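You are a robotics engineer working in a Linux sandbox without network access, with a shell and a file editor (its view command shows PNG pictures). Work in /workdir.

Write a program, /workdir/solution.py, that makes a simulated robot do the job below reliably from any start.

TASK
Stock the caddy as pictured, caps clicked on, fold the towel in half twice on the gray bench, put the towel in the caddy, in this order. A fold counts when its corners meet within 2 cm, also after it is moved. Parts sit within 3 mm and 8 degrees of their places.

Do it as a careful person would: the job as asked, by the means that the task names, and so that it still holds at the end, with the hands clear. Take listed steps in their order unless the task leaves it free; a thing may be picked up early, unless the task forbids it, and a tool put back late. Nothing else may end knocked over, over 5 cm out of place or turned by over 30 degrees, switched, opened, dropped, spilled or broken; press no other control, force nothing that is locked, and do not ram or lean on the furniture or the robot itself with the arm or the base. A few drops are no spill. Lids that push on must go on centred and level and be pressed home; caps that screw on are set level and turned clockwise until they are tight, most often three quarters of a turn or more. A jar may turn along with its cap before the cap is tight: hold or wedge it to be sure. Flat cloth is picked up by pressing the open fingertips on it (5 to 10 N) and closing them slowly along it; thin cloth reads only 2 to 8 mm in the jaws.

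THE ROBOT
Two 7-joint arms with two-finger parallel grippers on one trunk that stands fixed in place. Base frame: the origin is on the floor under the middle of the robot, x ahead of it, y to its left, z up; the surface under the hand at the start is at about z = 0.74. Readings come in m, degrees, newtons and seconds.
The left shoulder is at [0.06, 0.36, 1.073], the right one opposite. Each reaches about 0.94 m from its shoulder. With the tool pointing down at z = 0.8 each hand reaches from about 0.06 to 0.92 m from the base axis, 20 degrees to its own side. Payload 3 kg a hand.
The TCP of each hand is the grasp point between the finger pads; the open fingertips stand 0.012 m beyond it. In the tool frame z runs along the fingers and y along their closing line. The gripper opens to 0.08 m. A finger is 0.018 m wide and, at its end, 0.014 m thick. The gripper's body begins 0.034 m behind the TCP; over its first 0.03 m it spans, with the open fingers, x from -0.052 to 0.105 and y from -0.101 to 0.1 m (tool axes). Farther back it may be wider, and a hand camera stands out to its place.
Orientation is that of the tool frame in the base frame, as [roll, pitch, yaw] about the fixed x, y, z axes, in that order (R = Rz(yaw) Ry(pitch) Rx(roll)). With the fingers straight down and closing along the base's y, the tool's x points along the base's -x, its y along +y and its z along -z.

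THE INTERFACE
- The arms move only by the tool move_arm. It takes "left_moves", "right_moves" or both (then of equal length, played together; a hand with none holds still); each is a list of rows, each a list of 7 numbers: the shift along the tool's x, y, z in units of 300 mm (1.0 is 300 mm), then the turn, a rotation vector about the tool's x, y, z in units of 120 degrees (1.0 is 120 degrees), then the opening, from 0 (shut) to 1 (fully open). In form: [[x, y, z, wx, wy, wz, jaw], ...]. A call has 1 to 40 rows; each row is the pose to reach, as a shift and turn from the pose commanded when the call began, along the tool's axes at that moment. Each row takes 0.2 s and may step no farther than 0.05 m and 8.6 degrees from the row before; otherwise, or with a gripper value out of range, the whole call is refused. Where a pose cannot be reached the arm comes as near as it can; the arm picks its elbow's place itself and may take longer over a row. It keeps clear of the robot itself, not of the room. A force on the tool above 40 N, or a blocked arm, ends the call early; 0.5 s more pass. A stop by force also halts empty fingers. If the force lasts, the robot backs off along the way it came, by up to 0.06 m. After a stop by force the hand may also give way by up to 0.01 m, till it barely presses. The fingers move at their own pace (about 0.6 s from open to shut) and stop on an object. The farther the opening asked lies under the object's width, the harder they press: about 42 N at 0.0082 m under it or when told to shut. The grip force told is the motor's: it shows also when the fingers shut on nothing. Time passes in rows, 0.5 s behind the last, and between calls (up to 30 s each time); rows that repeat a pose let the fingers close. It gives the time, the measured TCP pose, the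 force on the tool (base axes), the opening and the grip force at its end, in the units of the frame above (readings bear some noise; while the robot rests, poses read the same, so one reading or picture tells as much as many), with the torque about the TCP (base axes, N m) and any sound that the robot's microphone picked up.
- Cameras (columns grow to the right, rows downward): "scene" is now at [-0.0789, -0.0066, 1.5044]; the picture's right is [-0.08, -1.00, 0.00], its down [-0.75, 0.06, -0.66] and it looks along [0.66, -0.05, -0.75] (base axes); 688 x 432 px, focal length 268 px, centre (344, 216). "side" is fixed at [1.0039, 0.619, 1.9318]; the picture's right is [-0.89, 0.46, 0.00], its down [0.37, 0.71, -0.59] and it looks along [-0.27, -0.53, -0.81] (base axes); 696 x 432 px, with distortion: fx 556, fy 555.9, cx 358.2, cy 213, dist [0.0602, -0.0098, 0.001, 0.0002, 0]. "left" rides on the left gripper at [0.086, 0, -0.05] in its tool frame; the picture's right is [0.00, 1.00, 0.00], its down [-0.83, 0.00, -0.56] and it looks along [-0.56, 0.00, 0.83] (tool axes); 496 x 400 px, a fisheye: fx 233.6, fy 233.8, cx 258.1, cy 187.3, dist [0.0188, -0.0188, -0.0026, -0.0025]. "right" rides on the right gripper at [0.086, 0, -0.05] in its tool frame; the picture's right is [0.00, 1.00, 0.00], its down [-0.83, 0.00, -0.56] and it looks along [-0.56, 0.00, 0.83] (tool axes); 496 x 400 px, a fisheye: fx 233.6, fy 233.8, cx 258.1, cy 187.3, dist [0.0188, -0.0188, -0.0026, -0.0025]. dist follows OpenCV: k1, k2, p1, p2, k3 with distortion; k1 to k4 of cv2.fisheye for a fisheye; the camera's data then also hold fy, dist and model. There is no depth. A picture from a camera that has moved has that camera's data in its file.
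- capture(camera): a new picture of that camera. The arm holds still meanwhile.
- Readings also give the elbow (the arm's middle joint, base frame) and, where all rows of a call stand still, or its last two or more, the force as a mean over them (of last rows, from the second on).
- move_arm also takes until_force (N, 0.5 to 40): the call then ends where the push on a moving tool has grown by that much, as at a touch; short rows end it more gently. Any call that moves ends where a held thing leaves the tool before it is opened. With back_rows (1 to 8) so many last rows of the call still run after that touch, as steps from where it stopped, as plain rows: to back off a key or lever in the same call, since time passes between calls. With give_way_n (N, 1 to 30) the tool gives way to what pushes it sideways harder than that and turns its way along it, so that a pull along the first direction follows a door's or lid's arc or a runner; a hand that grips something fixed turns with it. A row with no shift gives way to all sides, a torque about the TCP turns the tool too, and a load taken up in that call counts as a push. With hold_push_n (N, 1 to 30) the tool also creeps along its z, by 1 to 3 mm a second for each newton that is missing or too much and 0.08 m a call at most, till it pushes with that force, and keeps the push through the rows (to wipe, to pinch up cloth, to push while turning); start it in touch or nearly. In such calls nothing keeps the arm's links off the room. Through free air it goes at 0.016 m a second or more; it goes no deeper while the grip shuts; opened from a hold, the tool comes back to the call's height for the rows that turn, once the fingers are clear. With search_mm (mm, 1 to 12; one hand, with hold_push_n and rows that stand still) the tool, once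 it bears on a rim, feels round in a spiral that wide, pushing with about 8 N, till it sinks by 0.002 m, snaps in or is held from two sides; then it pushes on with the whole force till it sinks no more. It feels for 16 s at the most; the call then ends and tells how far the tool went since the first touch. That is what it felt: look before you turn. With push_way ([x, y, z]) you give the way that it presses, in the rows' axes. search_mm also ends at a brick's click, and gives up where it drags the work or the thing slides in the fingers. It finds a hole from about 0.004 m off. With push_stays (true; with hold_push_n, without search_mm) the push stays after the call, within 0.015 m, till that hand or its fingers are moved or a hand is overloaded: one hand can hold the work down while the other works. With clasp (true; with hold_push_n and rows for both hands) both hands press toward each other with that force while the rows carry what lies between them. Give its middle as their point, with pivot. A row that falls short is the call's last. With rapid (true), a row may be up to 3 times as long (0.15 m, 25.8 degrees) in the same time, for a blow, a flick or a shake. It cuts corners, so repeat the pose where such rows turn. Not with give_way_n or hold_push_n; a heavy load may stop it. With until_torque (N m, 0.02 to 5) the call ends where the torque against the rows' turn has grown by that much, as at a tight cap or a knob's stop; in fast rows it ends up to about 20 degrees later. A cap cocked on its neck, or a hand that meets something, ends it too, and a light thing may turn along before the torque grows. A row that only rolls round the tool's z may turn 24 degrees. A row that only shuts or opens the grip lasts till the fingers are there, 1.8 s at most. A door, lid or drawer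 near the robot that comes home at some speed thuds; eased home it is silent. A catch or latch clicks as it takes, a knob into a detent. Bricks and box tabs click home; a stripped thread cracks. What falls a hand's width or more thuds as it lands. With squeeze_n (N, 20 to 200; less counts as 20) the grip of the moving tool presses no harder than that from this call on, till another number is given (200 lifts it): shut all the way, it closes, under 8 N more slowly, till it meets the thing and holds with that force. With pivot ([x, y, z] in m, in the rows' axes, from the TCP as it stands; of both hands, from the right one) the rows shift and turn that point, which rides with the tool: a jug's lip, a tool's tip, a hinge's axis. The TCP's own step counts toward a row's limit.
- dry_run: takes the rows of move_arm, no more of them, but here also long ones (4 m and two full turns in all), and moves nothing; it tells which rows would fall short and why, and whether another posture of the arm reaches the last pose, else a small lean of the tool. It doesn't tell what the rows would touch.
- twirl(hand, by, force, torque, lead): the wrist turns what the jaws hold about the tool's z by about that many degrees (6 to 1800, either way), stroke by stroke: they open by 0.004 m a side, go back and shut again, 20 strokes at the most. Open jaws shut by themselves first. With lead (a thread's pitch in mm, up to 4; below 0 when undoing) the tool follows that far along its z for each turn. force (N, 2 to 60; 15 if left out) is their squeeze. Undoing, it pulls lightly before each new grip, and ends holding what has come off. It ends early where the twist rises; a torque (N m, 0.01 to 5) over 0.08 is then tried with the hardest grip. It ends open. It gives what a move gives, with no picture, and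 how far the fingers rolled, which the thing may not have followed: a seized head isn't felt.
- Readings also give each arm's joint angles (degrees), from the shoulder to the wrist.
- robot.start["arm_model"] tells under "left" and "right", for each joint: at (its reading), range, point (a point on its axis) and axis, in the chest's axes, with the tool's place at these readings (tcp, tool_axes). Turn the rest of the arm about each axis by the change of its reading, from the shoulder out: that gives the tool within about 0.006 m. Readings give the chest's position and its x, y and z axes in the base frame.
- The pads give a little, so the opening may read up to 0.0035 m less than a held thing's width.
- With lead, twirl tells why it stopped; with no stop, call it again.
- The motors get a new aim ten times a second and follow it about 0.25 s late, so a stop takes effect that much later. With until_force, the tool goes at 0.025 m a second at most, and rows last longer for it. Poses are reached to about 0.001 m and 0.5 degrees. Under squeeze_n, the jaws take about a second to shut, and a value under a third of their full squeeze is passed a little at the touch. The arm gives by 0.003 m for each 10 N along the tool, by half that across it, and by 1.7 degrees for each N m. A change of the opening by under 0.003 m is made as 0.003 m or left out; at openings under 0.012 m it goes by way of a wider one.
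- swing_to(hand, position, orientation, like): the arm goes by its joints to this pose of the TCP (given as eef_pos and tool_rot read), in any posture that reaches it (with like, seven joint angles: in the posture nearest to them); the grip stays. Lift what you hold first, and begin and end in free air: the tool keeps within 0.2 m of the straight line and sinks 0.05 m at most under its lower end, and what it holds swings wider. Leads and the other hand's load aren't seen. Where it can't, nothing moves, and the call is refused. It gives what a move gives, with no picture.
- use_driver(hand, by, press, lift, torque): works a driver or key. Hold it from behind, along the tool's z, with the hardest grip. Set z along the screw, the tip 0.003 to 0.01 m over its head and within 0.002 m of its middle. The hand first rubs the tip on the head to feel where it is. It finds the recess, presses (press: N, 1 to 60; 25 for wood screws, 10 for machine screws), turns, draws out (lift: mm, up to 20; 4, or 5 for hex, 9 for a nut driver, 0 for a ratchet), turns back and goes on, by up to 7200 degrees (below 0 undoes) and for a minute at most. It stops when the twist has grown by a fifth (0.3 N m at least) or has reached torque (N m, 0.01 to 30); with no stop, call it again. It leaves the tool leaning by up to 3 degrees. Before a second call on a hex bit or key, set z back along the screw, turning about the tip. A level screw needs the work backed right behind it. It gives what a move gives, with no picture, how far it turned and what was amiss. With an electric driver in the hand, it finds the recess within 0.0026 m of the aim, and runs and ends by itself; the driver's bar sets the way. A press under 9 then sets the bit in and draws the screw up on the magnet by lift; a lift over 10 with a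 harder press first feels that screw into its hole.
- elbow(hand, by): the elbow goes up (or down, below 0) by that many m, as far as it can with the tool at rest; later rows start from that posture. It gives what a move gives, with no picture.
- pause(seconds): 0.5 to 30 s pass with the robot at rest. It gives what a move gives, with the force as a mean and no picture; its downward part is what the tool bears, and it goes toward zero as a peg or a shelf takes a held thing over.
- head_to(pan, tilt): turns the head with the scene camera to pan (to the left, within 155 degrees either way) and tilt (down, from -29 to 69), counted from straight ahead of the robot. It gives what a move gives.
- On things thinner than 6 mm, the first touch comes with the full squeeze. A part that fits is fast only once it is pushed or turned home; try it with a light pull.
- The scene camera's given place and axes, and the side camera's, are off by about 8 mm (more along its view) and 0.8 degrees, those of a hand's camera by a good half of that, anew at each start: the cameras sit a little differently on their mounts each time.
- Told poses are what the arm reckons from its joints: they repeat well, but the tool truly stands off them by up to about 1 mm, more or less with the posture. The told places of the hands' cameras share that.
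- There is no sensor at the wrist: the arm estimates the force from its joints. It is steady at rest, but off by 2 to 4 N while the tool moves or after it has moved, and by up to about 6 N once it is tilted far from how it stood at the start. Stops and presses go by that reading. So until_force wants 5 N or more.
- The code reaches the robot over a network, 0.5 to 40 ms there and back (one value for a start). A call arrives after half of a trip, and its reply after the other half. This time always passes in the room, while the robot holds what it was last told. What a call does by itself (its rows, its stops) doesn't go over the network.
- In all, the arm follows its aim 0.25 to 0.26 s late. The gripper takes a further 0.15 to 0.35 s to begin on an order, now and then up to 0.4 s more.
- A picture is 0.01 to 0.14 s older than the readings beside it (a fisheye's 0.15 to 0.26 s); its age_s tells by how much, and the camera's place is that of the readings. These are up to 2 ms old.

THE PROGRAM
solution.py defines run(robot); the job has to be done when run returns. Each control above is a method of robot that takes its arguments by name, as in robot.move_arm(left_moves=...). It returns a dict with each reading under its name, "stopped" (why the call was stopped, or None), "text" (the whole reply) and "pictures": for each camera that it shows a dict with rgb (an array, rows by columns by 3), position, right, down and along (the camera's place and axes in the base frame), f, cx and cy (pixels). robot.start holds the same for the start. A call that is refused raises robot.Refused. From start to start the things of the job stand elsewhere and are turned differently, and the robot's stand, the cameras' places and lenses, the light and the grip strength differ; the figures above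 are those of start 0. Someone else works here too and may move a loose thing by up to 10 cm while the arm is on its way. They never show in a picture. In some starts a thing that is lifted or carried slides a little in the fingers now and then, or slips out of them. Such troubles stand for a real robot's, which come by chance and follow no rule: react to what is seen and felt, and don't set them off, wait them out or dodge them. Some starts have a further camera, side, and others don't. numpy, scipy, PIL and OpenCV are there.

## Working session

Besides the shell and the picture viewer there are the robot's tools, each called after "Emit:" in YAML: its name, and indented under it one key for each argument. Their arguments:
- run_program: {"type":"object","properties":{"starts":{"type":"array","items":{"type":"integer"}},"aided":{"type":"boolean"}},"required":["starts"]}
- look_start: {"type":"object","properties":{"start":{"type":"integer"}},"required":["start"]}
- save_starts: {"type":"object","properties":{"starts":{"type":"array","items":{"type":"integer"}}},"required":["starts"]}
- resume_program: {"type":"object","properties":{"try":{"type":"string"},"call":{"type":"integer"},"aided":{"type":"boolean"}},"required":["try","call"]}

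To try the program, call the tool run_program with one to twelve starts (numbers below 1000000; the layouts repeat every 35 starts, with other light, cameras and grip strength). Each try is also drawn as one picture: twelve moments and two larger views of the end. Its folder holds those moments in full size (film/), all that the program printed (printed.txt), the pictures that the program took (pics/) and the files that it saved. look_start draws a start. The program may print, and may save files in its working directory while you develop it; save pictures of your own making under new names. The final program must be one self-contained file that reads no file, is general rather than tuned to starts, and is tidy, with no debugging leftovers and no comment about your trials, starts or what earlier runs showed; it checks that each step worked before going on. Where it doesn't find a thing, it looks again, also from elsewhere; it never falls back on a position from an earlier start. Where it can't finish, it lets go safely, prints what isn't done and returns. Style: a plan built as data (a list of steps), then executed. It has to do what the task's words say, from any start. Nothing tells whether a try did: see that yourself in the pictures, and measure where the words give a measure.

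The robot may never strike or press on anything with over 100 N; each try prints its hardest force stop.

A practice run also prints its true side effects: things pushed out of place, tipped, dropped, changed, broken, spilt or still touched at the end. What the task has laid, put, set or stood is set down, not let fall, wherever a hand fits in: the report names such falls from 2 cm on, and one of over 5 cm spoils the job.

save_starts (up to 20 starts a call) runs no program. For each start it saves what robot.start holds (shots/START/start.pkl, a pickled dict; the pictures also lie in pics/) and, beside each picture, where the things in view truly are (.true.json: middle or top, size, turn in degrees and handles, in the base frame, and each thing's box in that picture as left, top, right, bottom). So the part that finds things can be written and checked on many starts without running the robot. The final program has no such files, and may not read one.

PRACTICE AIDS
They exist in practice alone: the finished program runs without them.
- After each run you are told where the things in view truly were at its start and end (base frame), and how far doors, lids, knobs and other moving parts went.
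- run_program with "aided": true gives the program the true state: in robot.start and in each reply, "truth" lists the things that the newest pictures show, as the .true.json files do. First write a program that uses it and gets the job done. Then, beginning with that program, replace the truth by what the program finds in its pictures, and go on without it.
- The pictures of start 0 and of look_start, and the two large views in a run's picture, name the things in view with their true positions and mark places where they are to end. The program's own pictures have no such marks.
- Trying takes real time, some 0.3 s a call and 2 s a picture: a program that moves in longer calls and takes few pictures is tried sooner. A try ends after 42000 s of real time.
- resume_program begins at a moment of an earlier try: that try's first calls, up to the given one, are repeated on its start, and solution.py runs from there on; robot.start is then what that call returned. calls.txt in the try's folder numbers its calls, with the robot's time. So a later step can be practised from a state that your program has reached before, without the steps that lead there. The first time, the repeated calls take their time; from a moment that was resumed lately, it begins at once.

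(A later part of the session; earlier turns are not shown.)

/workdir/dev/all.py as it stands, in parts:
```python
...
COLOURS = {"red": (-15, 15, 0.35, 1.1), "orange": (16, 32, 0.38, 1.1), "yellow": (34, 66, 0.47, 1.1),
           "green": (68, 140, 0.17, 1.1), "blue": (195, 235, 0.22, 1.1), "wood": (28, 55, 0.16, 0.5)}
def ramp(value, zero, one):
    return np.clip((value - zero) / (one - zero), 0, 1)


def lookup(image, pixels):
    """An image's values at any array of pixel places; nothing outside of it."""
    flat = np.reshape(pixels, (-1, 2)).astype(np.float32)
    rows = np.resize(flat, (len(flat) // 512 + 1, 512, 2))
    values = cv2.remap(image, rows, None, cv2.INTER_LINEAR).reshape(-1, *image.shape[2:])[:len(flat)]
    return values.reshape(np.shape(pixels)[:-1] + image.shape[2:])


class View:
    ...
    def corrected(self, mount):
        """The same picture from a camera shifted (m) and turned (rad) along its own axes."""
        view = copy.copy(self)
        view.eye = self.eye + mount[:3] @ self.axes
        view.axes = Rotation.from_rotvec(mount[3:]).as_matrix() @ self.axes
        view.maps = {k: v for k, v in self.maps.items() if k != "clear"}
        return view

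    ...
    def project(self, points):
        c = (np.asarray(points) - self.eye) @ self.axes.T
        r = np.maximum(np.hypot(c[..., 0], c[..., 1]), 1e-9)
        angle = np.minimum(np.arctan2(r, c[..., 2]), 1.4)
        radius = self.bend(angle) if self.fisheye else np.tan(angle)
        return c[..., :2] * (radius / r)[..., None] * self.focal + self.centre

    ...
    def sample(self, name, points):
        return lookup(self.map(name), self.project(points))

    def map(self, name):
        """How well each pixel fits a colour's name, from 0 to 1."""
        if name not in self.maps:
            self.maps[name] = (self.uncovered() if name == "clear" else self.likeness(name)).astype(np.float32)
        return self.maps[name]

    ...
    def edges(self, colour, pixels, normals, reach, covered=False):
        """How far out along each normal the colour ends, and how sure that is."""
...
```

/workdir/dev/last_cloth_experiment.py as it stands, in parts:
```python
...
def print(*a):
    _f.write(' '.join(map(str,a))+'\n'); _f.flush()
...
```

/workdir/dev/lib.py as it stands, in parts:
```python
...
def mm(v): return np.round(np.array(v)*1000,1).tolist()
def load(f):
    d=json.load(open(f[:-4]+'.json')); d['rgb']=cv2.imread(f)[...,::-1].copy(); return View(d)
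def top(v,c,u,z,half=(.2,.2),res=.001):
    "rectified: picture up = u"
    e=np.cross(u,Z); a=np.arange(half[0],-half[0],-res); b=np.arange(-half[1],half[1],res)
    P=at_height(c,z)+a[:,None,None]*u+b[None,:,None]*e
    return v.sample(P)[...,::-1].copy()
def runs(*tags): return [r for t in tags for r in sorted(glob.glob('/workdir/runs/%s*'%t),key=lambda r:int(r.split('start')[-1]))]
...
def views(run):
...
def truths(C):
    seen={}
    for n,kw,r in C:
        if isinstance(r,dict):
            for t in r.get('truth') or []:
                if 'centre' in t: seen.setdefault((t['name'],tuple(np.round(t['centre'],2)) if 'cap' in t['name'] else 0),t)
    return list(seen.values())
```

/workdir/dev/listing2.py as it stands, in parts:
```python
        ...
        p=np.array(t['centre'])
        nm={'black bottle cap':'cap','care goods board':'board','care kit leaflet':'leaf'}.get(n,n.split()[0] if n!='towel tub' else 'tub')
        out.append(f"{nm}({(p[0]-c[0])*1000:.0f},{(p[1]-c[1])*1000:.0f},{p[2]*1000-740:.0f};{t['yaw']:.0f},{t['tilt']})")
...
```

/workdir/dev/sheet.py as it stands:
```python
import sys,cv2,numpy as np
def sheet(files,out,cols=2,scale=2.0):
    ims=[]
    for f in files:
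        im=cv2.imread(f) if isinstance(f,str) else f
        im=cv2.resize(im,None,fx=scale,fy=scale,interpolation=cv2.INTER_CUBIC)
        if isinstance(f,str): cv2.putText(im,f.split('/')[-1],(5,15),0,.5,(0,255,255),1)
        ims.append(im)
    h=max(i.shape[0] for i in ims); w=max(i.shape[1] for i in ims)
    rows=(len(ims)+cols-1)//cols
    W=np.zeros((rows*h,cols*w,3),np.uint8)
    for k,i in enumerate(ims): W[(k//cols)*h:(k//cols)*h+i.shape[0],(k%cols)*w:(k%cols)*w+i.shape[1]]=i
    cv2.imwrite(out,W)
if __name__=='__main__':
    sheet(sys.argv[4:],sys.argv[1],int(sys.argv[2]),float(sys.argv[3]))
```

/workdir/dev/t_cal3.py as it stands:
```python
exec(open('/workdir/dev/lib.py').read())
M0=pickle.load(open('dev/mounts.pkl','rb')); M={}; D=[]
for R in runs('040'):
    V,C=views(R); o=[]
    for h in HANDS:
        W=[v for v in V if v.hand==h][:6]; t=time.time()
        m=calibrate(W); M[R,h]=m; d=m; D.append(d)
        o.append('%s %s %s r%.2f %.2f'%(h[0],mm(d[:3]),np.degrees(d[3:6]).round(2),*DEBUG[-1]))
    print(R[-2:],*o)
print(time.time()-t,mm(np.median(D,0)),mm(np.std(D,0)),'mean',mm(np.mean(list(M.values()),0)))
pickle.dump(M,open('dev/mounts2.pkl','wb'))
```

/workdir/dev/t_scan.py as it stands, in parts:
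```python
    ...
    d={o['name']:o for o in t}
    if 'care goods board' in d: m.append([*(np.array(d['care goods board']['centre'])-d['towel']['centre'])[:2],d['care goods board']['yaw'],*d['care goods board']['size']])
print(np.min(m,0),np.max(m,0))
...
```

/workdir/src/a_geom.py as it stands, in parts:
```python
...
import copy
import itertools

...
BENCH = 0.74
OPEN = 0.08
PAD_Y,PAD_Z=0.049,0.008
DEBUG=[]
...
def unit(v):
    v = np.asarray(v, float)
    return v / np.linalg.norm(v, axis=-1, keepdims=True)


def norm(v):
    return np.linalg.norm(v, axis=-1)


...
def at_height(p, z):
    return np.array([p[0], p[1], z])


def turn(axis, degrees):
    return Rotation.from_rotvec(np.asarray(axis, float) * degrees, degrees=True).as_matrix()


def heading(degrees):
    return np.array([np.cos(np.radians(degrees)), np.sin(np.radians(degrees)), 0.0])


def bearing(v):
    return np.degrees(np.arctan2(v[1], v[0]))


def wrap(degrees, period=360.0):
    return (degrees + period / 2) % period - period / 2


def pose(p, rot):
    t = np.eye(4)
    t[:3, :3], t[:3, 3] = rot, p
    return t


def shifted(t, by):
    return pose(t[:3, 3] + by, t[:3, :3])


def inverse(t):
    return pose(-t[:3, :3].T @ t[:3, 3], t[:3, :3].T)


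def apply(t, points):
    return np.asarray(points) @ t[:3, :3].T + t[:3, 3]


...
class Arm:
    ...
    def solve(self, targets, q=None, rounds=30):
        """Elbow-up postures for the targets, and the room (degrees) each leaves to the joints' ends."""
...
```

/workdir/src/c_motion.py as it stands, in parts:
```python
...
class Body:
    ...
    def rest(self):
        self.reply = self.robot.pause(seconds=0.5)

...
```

```bash
cd /workdir && sed -i 's/PAD_Y,PAD_Z=0.049,0.008/PAD_Y,PAD_Z=0.0494,0.008/' src/a_geom.py && python dev/t_cal3.py >/dev/null && python - <<'E'
exec(open('/workdir/dev/lib.py').read())
M=pickle.load(open('dev/mounts2.pkl','rb')); acc=[]
res=.00025; xs=np.arange(-.165,-.075,res); ys=np.arange(-.13,.13,res)
for R in runs('040'):
    V,C=views(R); c=np.array([t for t in truths(C) if t['name']=='caddy'][0]['centre'])
    v=[v for v in V if v.hand=='right'][6].corrected(M[R,'right'])
    P=np.stack(np.broadcast_arrays(c[0]+xs[:,None],c[1]+ys[None],.764),-1); im=lookup(v.rgb,v.project(P)); acc.append(im); g=im.mean(2)
    def peaks(p,ax,n):
        d=abs(np.gradient(ndimage.gaussian_filter1d(p,2))); k=[i for i in range(8,len(d)-8) if d[i]==d[i-8:i+9].max()]; k=sorted(sorted(k,key=lambda i:-d[i])[:n]); return mm(ax[k])
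    row=int((-.1225+.165)/res)
    print(R[-2:],'y',peaks(g[row-8:row+8].mean(0),ys,10))
    print('    x',[peaks(g[:,int((y+.13)/res)-8:int((y+.13)/res)+8].mean(1),xs,4) for y in(-.086,-.03,.03,.086)])
im=np.mean(acc,0)[...,::-1]*255; ims=[im]
# bottle, lying: rectify on its mid plane
for R,n,k in(('040_start79','cleaner',-1),('040_start104','cleaner',4),('040_start94','polish',-1)):
    R=runs(R)[0]; V,C=views(R); t=[t for t in truths(C) if n in t['name']][0]; L=[v for v in V if v.hand=='left']
    v=min(L,key=lambda v:norm(v.eye-t['centre'])+(norm(v.project(t['centre'])-[258,150])>130)).corrected(M[R,'left'])
    c=np.array(t['centre']); a=heading(t['yaw']+90); w=unit(np.cross(a,v.eye-c)); print(n,t['yaw'],np.degrees(np.arccos(unit(v.eye-c)@a)))
    s=np.arange(-.055,.055,.000125); r=np.arange(-.024,.024,.000125)
    im=lookup(v.rgb,v.project(c+s[None,:,None]*a+r[:,None,None]*w))[...,::-1]*255; im=im.copy()
    for x in range(-50,51,10): im[:,int((x/1000+.055)/.000125)]*=.6
    for x in(-18,-9,0,9,18): im[int((x/1000+.024)/.000125)]*=.6
    ims.append(im)
sheet([i.astype(np.uint8) for i in ims],'dev/a.png',2,.9)
E
```

```text
79 y [-120.5, -109.2, -67.2, -51.0, -9.0, 11.3, 49.5, 70.3, 108.3, 121.8]
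    x [[-154.5, -135.7, -108.7, -90.2], [-154.5, -135.7, -108.7, -89.5], [-154.5, -141.2, -108.0, -103.2], [-154.5, -140.8, -103.7, -90.0]]
94 y [-119.8, -108.5, -66.7, -50.5, -8.5, 12.0, 49.8, 70.8, 108.3, 122.5]
    x [[-155.0, -136.5, -114.7, -109.7], [-155.0, -136.2, -113.2, -109.5], [-155.0, -142.0, -116.2, -104.0], [-155.2, -141.2, -118.2, -104.5]]
95 y [-121.5, -110.0, -68.0, -51.7, -9.7, 11.3, 49.0, 69.8, 107.3, 121.3]
    x [[-154.2, -135.5, -113.7, -108.5], [-154.2, -135.5, -114.0, -108.5], [-154.2, -141.2, -118.7, -103.2], [-154.5, -140.8, -119.2, -103.5]]
99 y [-120.0, -109.0, -67.0, -50.7, -9.0, 11.5, 49.8, 70.5, 108.3, 121.5]
    x [[-154.5, -135.7, -108.7, -90.2], [-154.5, -135.7, -116.5, -109.0], [-154.5, -141.5, -118.2, -103.5], [-154.8, -141.0, -104.0, -90.2]]
02 y [-120.2, -109.0, -67.2, -51.0, -9.0, 11.3, 49.0, 69.5, 107.5, 120.8]
    x [[-155.0, -136.0, -109.5, -90.7], [-155.0, -136.2, -109.5, -91.2], [-155.0, -141.8, -109.0, -104.0], [-155.2, -141.8, -104.5, -91.0]]
04 y [-120.0, -108.7, -67.0, -50.5, -8.7, 12.0, 49.8, 70.5, 108.3, 122.0]
    x [[-154.5, -135.7, -108.7, -90.2], [-154.5, -135.7, -109.0, -90.2], [-154.8, -141.5, -115.0, -103.7], [-155.0, -141.2, -104.2, -90.5]]
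cleaner -91.0 83.74532629942814
cleaner -9.0 97.57289710611111
polish 171.0 111.50719216510275
```

View /workdir/dev/a.png

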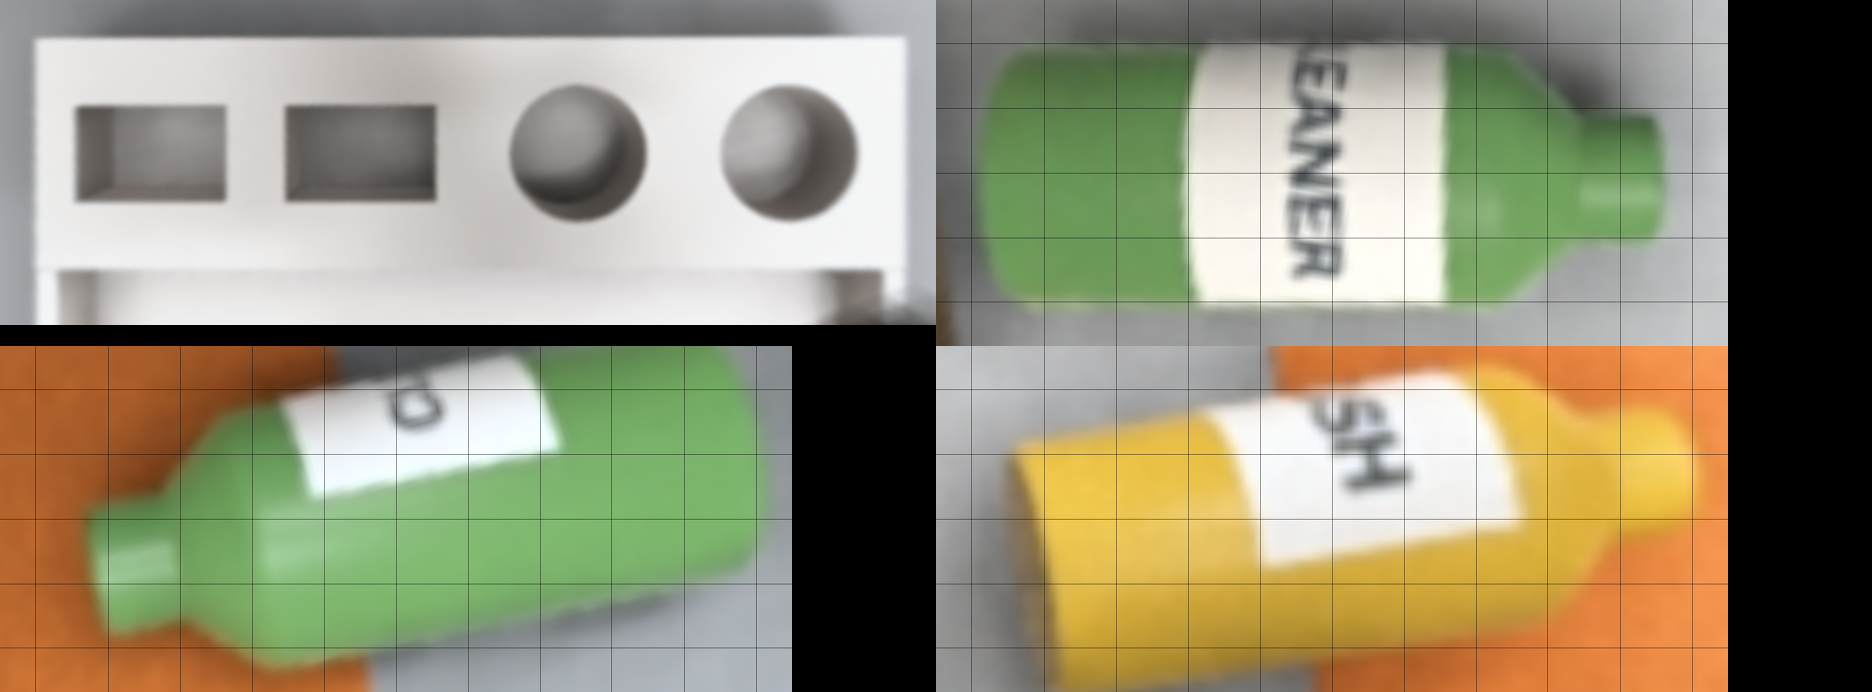

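```bash
cd /workdir && git init -q 2>/dev/null; mv src/c_motion.py src/d_motion.py; cat > src/c_shapes.py <<'E'


# ---------------------------------------------------------------- shapes

def subdivided(line, step):
    line = np.asarray(line, float)
    return np.vstack([np.linspace(a, b, int(np.ceil(norm(b - a) / step)), endpoint=False)
                      for a, b in zip(line, line[1:])] + [line[-1]])


def circle(diameter, sides=32):
    return np.array([heading(a)[:2] for a in np.linspace(0, 360, sides + 1)]) * diameter / 2


def rectangle(x, y):
    return np.array([(1, -1), (1, 1), (-1, 1), (-1, -1), (1, -1)]) * [x / 2, y / 2]


class Shape:
    """Short pieces of edge, each with the normals of the faces that meet there, and a cloud of surface points."""

    def __init__(self, starts, ends, first, second, outward, cloud):
        self.middles, self.pieces = (starts + ends) / 2, ends - starts
        self.first, self.second, self.outward, self.cloud = first, second, outward, cloud

    def rim(self, place, eye):
        """Middles, pieces and outward directions of the outline as seen from the eye."""
        sight = apply(inverse(place), eye) - self.middles
        on = np.sum(self.first * sight, 1) * np.sum(self.second * sight, 1) < 0
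        out = unit(np.cross(self.pieces[on], sight[on]))
        out *= np.sign(np.sum(out * self.outward[on], 1))[:, None]
        return apply(place, self.middles[on]), self.pieces[on] @ place[:3, :3].T, out @ place[:3, :3].T


def solid(section, profile, step):
    """A closed section, scaled along z by a profile of (scale, z) from the bottom to the top."""
    size = norm(section).max()
    profile = subdivided(np.array([(0, profile[0][1]), *profile, (0, profile[-1][1])]) * [size, 1], step)
    section = subdivided(section, step)[:-1] / size
    grid = np.concatenate(np.broadcast_arrays(profile[:, None, :1] * section, profile[:, None, 1:]), 2)[..., :3]
    beside = np.roll(grid, -1, 1)
    faces = unit(np.cross(beside[1:] - grid[:-1], grid[1:] - beside[:-1]))
    starts, ends, first, second = (np.vstack([a.reshape(-1, 3), b.reshape(-1, 3)]) for a, b in (
        (beside[1:-1], grid[:-1]), (grid[1:-1], grid[1:]), (faces[:-1], np.roll(faces, 1, 1)), (faces[1:], faces)))
    convex = np.sum(np.cross(first, second) * unit(ends - starts), 1) > 0.01
    points = grid.reshape(-1, 3)
    cloud = points[np.unique(np.round(points / step), axis=0, return_index=True)[1]]
    return Shape(*(a[convex] for a in (starts, ends, first, second, first + second)), cloud)


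def plate(loops, z, step, cloud):
    """The edges of a level face; it lies to the left of each loop."""
    lines = [np.insert(subdivided(loop, step), 2, z, 1) for loop in loops]
    starts, ends = np.vstack([line[:-1] for line in lines]), np.vstack([line[1:] for line in lines])
    up = np.tile(Z, (len(starts), 1))
    return Shape(starts, ends, up, -up, np.cross(ends - starts, Z), cloud)


def turned(rot, first, last, step):
    return [turn(Z, yaw) @ rot for yaw in np.arange(first, last, step)]


@dataclasses.dataclass(frozen=True)
class Kind:
    """A sort of thing: its shape about its middle, and the ways in which it can rest."""
    name: str
    shape: Shape
    rests: list
    step: float = 0.004

    def lift(self, rot):
        return -(self.shape.cloud @ rot[2]).min()


UPRIGHT = np.eye(3)
BOARD_TOP = BENCH + 0.012
POCKETS = {"yellow": (-0.1225, 0.0885), "green": (-0.1225, 0.03), "red": (-0.1225, -0.03), "blue": (-0.1225, -0.0885)}
POCKET_DEPTH = 0.018
BAY = np.array([0.029, 0.0, -0.006])

BOTTLE = Kind("bottle", solid(circle(0.036), [(0.95, -0.0435), (1, -0.0425), (1, 0.0225), (0.5, 0.0325), (0.5, 0.0435)],
                              0.005), [UPRIGHT] + turned(turn(Y, 90), 0, 360, 15))
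BLOCK = Kind("block", solid(rectangle(0.0396, 0.0246), [(1, -0.0298), (1, 0.0298)], 0.004),
             [r for rot in (UPRIGHT, turn(X, 90), turn(Y, 90)) for r in turned(rot, 0, 180, 15)])
CAP = Kind("cap", solid(circle(0.026, 24), [(1, -0.008), (1, 0.008)], 0.004),
           [UPRIGHT] + turned(turn(Y, 90), 0, 180, 20) + turned(turn(Y, 35), 0, 360, 40), 0.003)
BOARD = Kind("board", plate([rectangle(0.24, 0.16)], 0.006, 0.01,
                            solid(rectangle(0.24, 0.16), [(1, -0.006), (1, 0.006)], 0.006).cloud),
             turned(UPRIGHT, -90, 90, 6), 0.01)
TUB = Kind("tub", solid(rectangle(0.212, 0.132), [(0.93, -0.03), (1, 0.03)], 0.01), turned(UPRIGHT, -90, 90, 10), 0.012)
CADDY = Kind("caddy", plate([rectangle(0.31, 0.24)] + [
    (circle(0.038) if colour in ("yellow", "green") else rectangle(0.0268, 0.0419))[::-1] + at
    for colour, at in POCKETS.items()], 0.012, 0.004,
    solid(rectangle(0.31, 0.24), [(1, -0.012), (1, 0.012)], 0.01).cloud), turned(UPRIGHT, -30, 31, 4), 0.006)


# ---------------------------------------------------------------- fitting shapes to pictures

def refine(shape, colour, views, guess, slack, axes=UPRIGHT, reaches=(5, 3, 2)):
    """The place that lays the shape's outline on the colour's edges, and the share of the outline that fits.

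    slack tells how far the guess may be off along (m) and about (degrees) the given axes."""
    prior = np.kron(np.eye(2), axes.T) / (np.array(slack) * np.repeat([1, np.pi / 180], 3))[:, None]
    place = guess
    for reach in reaches:
        rows, offsets, sures, lengths = [], [], [], []
        for view in views:
            points, pieces, outs = shape.rim(place, view.eye)
            pixels = view.project(points)
            along, across = view.project(points + pieces) - pixels, view.project(points + 0.001 * outs) - pixels
            normals = unit(along[:, ::-1] * [-1, 1] + 1e-9)
            gain = np.sum(normals * across, 1)[:, None]
            normals *= np.sign(gain)
            offset, sure = view.edges(colour, pixels, normals, reach)
            rows.append(np.hstack([outs, np.cross(points - place[:3, 3], outs)]) * abs(gain) / 0.001)
            offsets.append(offset)
            sures.append(sure)
            lengths.append(norm(along) * (lookup(view.map("clear"), pixels + 2 * normals) > 0.9))
        rows, offsets, sures, lengths = map(np.concatenate, (rows, offsets, sures, lengths))
        moved = np.r_[place[:3, 3] - guess[:3, 3], Rotation.from_matrix(place[:3, :3] @ guess[:3, :3].T).as_rotvec()]
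        change = np.zeros(6)
        for scale in (0.6 * reach, 0.4 * reach, 0.25 * reach, 0.25 * reach):
            weighted = rows.T * (lengths * sures / (1 + ((offsets - rows @ change) / scale) ** 2))
            change = np.linalg.solve(weighted @ rows + prior.T @ prior, weighted @ offsets - prior.T @ prior @ moved)
        place = pose(place[:3, 3] + change[:3], Rotation.from_rotvec(change[3:]).as_matrix() @ place[:3, :3])
    fitting = sures * ramp(abs(offsets - rows @ change), 1.5, 0.5)
    return place, fitting @ lengths / (lengths.sum() + 10)


def contrast(shape, colour, views, place, shifts, width):
    """For each shift of the place: how much more of the colour lies just inside the outline than outside."""
    total, count = 0, 1e-9
    for view in views:
        points, pieces, outs = shape.rim(place, view.eye)
        sparse = slice(None, None, len(points) // 60 + 1)
        points, lengths, outs = points[sparse] + shifts[:, None], norm(pieces[sparse]), outs[sparse] * width
        inner, outer = view.project(points - outs), view.project(points + outs)
        clear = lookup(view.map("clear"), outer) * lengths / lengths.sum()
        total = total + np.sum((lookup(view.map(colour), inner) - lookup(view.map(colour), outer)) * clear, 1)
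        count = count + clear.sum(1)
    return total / (count + 0.5)


def hunt(kind, colour, views, near, span=0.016):
    """The best fit of a thing at rest within the span of a place."""
    line = np.arange(-span, span + 1e-6, kind.step)
    loose = kind in (BOTTLE, BLOCK, CAP)
    shifts = np.array(list(itertools.product(line, line, (0.001, BOARD_TOP - BENCH) if loose else (0,))))
    guesses = []
    for rot in kind.rests:
        place = pose(at_height(near, BENCH + kind.lift(rot)), rot)
        scores = contrast(kind.shape, colour, views, place, shifts, 0.75 * kind.step)
        guesses.append((scores.max(), shifted(place, shifts[scores.argmax()])))
    guesses.sort(key=lambda guess: -guess[0])
    slack = (0.01, 0.01, 0.002, 6, 6, 20) if loose else (0.02, 0.02, 1e-4, 0.05, 0.05, 10)
    reaches = (5, 3, 2, 2) if loose else (9, 5, 3, 2)
    return max((refine(kind.shape, colour, views, guess, slack, reaches=reaches) for _, guess in guesses[:4]),
               key=lambda fit: fit[1])


def blobs(colour, views, low, high, size, count=4):
    """Places between two corners where the views agree on a patch of the colour of about that size."""
    grid = np.mgrid[low[0]:high[0]:0.004, low[1]:high[1]:0.004, 0:1].reshape(3, -1).T
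    shape = (len(np.arange(low[0], high[0], 0.004)), -1)
    votes = []
    for z in BENCH + np.array([0.01, 0.022] if colour == "black" else [0.015, 0.04, 0.07]):
        clear = np.array([v.sample("clear", grid + z * Z) for v in views])
        seen = np.array([v.sample(colour, grid + z * Z) for v in views]) * clear
        vote = (seen.sum(0) / (clear.sum(0) + 0.7)).reshape(shape) ** 2
        votes.append(ndimage.gaussian_filter(vote, size / 0.016) - ndimage.gaussian_filter(vote, size / 0.006))
    votes = np.max(votes, 0)
    peaks = np.flatnonzero((votes == ndimage.maximum_filter(votes, 9)) & (votes > 0.01))
    return grid[peaks[np.argsort(-votes.flat[peaks])][:count]]


def hollow_end_down(place, views):
    """The cap's place with its z toward the closed end, and how plainly the views show which end that is."""
    ring = np.insert(circle(2, 16), 2, 0, 1)
    evidence = 0.0
    for view, end in itertools.product(views, (-1, 1)):
        facing = end * place[:3, 2] @ unit(view.eye - place[:3, 3])
        inner = apply(place, np.vstack([ring * r for r in (0.003, 0.0055, 0.0075)]) + end * 0.008 * Z)
        outer = apply(place, ring * 0.0112 + end * 0.008 * Z)
        shown = min(view.sample("clear", outer).min(), 1 - max(view.sample(c, inner).mean() for c in COLOURS) * 4)
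        share = np.percentile(view.sample("light", inner), 12) / (np.percentile(view.sample("light", outer), 35) + 0.01)
        evidence += end * ramp(facing, 0.2, 0.5) * max(shown, 0) * np.clip((share - 0.75) / 0.15, -1, 1)
        DEBUG.append((end,round(facing,2),round(shown,2),round(share,2)))
    return (place if evidence >= 0 else place @ pose((0, 0, 0), turn(X, 180))), abs(evidence)
E
sed -i 's/^import itertools/import dataclasses\nimport itertools/' src/a_geom.py; sed -i 's/dataclass(frozen=True)/dataclass(eq=False)/' src/c_shapes.py
cat >> dev/lib.py <<'E'
def draw(v,fits,scale=2):
    im=cv2.resize((v.rgb[...,::-1]*255).astype(np.uint8),None,fx=scale,fy=scale,interpolation=cv2.INTER_CUBIC)
    for shape,T in fits:
        p,d,o=shape.rim(T,v.eye)
        for a,b in zip(v.project(p-d/2),v.project(p+d/2)): cv2.line(im,tuple((((a+.5)*scale-.5)*8).astype(int).tolist()),tuple((((b+.5)*scale-.5)*8).astype(int).tolist()),(255,0,255),1,cv2.LINE_AA,3)
    return im
NAMES={'polish bottle':(BOTTLE,'yellow'),'cleaner bottle':(BOTTLE,'green'),'red buffing block':(BLOCK,'red'),'blue buffing block':(BLOCK,'blue'),'black bottle cap':(CAP,'black')}
def tilt_of(T): return np.degrees(np.arccos(np.clip(T[2,2],-1,1)))
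E
cat > dev/t_fit.py <<'E'
exec(open('/workdir/dev/lib.py').read())
M=pickle.load(open('dev/mounts2.pkl','rb')); ims=[]
for R in runs('040'):
    V,C=views(R); V=[v.corrected(M[R,v.hand]) for v in V]; T=truths(C); L=[v for v in V if v.hand=='left']; Rr=[v for v in V if v.hand=='right']
    c=np.array([t for t in T if t['name']=='towel'][0]['centre']); fits=[]; t0=time.time(); o=[]
    for name,(kind,col) in NAMES.items():
        B=blobs(col,L[:6],c+[-.21,-.2,0],c+[.25,.6,0],.03 if kind is CAP else .05); F=[hunt(kind,col,L[:6],b) for b in B]
        tr=[t for t in T if t['name']==name]; s=col+':'
        for P,q in F:
            t=min(tr,key=lambda t:norm(P[:3,3]-t['centre'])); e=P[:3,3]-t['centre']
            if norm(e)>.02: s+=' x%.2f'%q; continue
            if kind is CAP: P,ev=hollow_end_down(P,L[:6])
            s+=' [%.2f %s t%.0f/%d%s]'%(q,mm(e),tilt_of(P),t['tilt'],' ev%.1f'%ev if kind is CAP else ''); fits.append((kind.shape,P))
        o.append(s.replace(', ',','))
    print(R[-3:],'%.1fs'%(time.time()-t0),*o); t0=time.time(); o=[]
    for name,kind,col,W,near,span in(('care goods board',BOARD,'wood',L[:3],c+[0,.32,0],.1),('towel tub',TUB,'blue',L[:3],c+[.15,.48,0],.16),('caddy',CADDY,'white',Rr[3:6],c+[0,-.33,0],.06)):
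        P,q=hunt(kind,col,W,near,span); tr=[t for t in T if t['name']==name]; fits.append((kind.shape,P))
        o.append('%s %.2f %s'%(kind.name,q,(mm(P[:3,3]-tr[0]['centre']),round(wrap(bearing(P[:3,0])-tr[0]['yaw']-90,180),1)) if tr else '?'))
    print('     %.1fs'%(time.time()-t0),*o)
    ims.append(draw(L[1],fits,1))
sheet(ims,'dev/a.png',3,1.3)
E
python dev/t_fit.py
```

```text
t79 4.5s yellow: [0.60 [0.8,1.9,2.3] t85/89] [0.82 [0.8,-0.4,1.2] t87/89] green: [0.76 [0.7,-0.5,1.2] t90/90] [0.37 [13.4,1.1,-1.4] t94/90] [0.77 [0.9,-0.5,1.0] t90/90] red: [0.95 [0.2,0.6,0.6] t1/0] x0.21 x0.13 x0.10 blue: [0.93 [0.3,0.3,0.7] t1/0] x0.31 x0.41 x0.40 black: [0.90 [0.3,-0.2,0.5] t177/180 ev6.0] [0.93 [0.1,0.2,0.9] t2/0 ev3.7] x0.42 x0.48
     1.0s board 0.85 ([0.5, -0.3, -0.4], np.float64(-0.0)) tub 0.64 ([-7.6, -6.8, 0.1], np.float64(-0.1)) caddy 0.96 ([-0.5, 0.5, 0.6], np.float64(0.1))
t94 4.1s yellow: [0.50 [-0.5,18.6,0.8] t92/89] [0.75 [-0.3,-0.2,1.5] t88/89] green: [0.58 [-0.5,0.2,2.0] t0/0] x0.06 x0.07 x0.08 red: [0.92 [-0.3,0.0,1.9] t1/0] x0.11 blue: [0.87 [-0.5,0.4,1.7] t1/0] x0.44 x0.45 x0.38 black: [0.84 [-0.5,0.4,0.5] t35/33 ev2.1] [0.72 [-1.8,-0.1,1.7] t98/90 ev1.6] x0.43 x0.23
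     0.9s board 0.87 ([-0.1, -0.5, -0.3], np.float64(-0.1)) tub 0.64 ([-4.5, -5.4, 0.0], np.float64(-0.0)) caddy 0.96 ([-1.1, 0.9, 0.5], np.float64(0.0))
t95 5.6s yellow: [0.54 [1.4,0.5,-0.1] t0/0] x0.22 x0.14 green: [0.45 [0.9,0.6,0.7] t1/0] x0.09 x0.10 x0.05 red: [0.89 [0.7,1.0,-0.3] t0/0] x0.12 x0.08 x0.13 blue: [0.89 [0.6,0.9,0.5] t1/0] x0.32 x0.46 x0.44 black: [0.83 [1.2,0.9,-0.7] t174/180 ev4.0] [0.73 [1.3,0.6,-0.4] t35/34 ev1.5] x0.27 x0.41
     1.0s board 0.82 ([1.3, 0.2, -0.4], np.float64(0.0)) tub 0.64 ([-8.0, -3.7, 0.1], np.float64(0.4)) caddy 0.94 ([0.1, -0.7, 0.8], np.float64(0.1))
t99 4.5s yellow: [0.70 [-0.7,0.4,2.1] t0/0] x0.14 x0.11 green: [0.79 [-1.1,0.9,0.9] t89/89] [0.81 [-1.0,0.9,0.9] t89/89] red: [0.90 [-0.0,-0.1,1.7] t90/90] x0.10 x0.08 x0.10 blue: [0.92 [-0.7,0.9,1.2] t1/0] x0.30 x0.33 x0.29 black: [0.86 [-0.8,0.4,0.9] t0/0 ev4.7] [0.77 [-0.5,0.9,0.7] t2/0 ev2.9] x0.42 x0.24
     1.1s board 0.80 ([-0.7, 0.2, -0.3], np.float64(-0.2)) tub 0.61 ([-9.1, -3.0, 0.1], np.float64(-0.3)) caddy 0.98 ([-0.3, 0.4, 0.7], np.float64(0.0))
102 3.3s yellow: [0.68 [0.4,0.3,0.3] t1/0] x0.06 green: [0.40 [-18.1,3.3,0.6] t90/90] [0.23 [13.1,-4.5,-1.3] t105/90] red: [0.94 [0.3,0.2,-0.3] t91/90] blue: [0.93 [0.3,-0.3,0.9] t1/0] x0.40 x0.41 x0.43 black: [0.80 [-0.2,-0.7,-0.1] t32/33 ev4.8] [0.78 [-0.3,-0.4,-0.1] t41/38 ev1.4] x0.38 x0.27
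     1.0s board 0.95 ([0.9, -1.1, -0.4], np.float64(0.2)) tub 0.78 ([-9.5, -3.0, 0.0], np.float64(0.1)) caddy 0.99 ([-0.9, 0.2, 0.2], np.float64(0.1))
104 4.5s yellow: [0.69 [-1.0,0.6,1.8] t1/0] x0.22 x0.15 green: [0.56 [-0.9,3.6,1.2] t87/89] [0.80 [-0.8,1.1,0.8] t89/89] x0.08 red: [0.92 [-1.0,1.2,1.1] t0/0] x0.24 x0.12 x0.08 blue: [0.89 [-1.1,0.4,0.3] t89/88] x0.35 x0.44 x0.40 black: [0.90 [-0.5,1.2,0.1] t175/180 ev4.0] [0.95 [-1.1,1.0,1.2] t5/0 ev3.2] x0.29 x0.43
     1.0s board 0.89 ([-0.7, 0.6, -0.5], np.float64(0.3)) tub 0.66 ([-7.3, -6.9, 0.1], np.float64(-0.4)) caddy 0.95 ([-0.5, 1.2, 0.7], np.float64(0.2))
```

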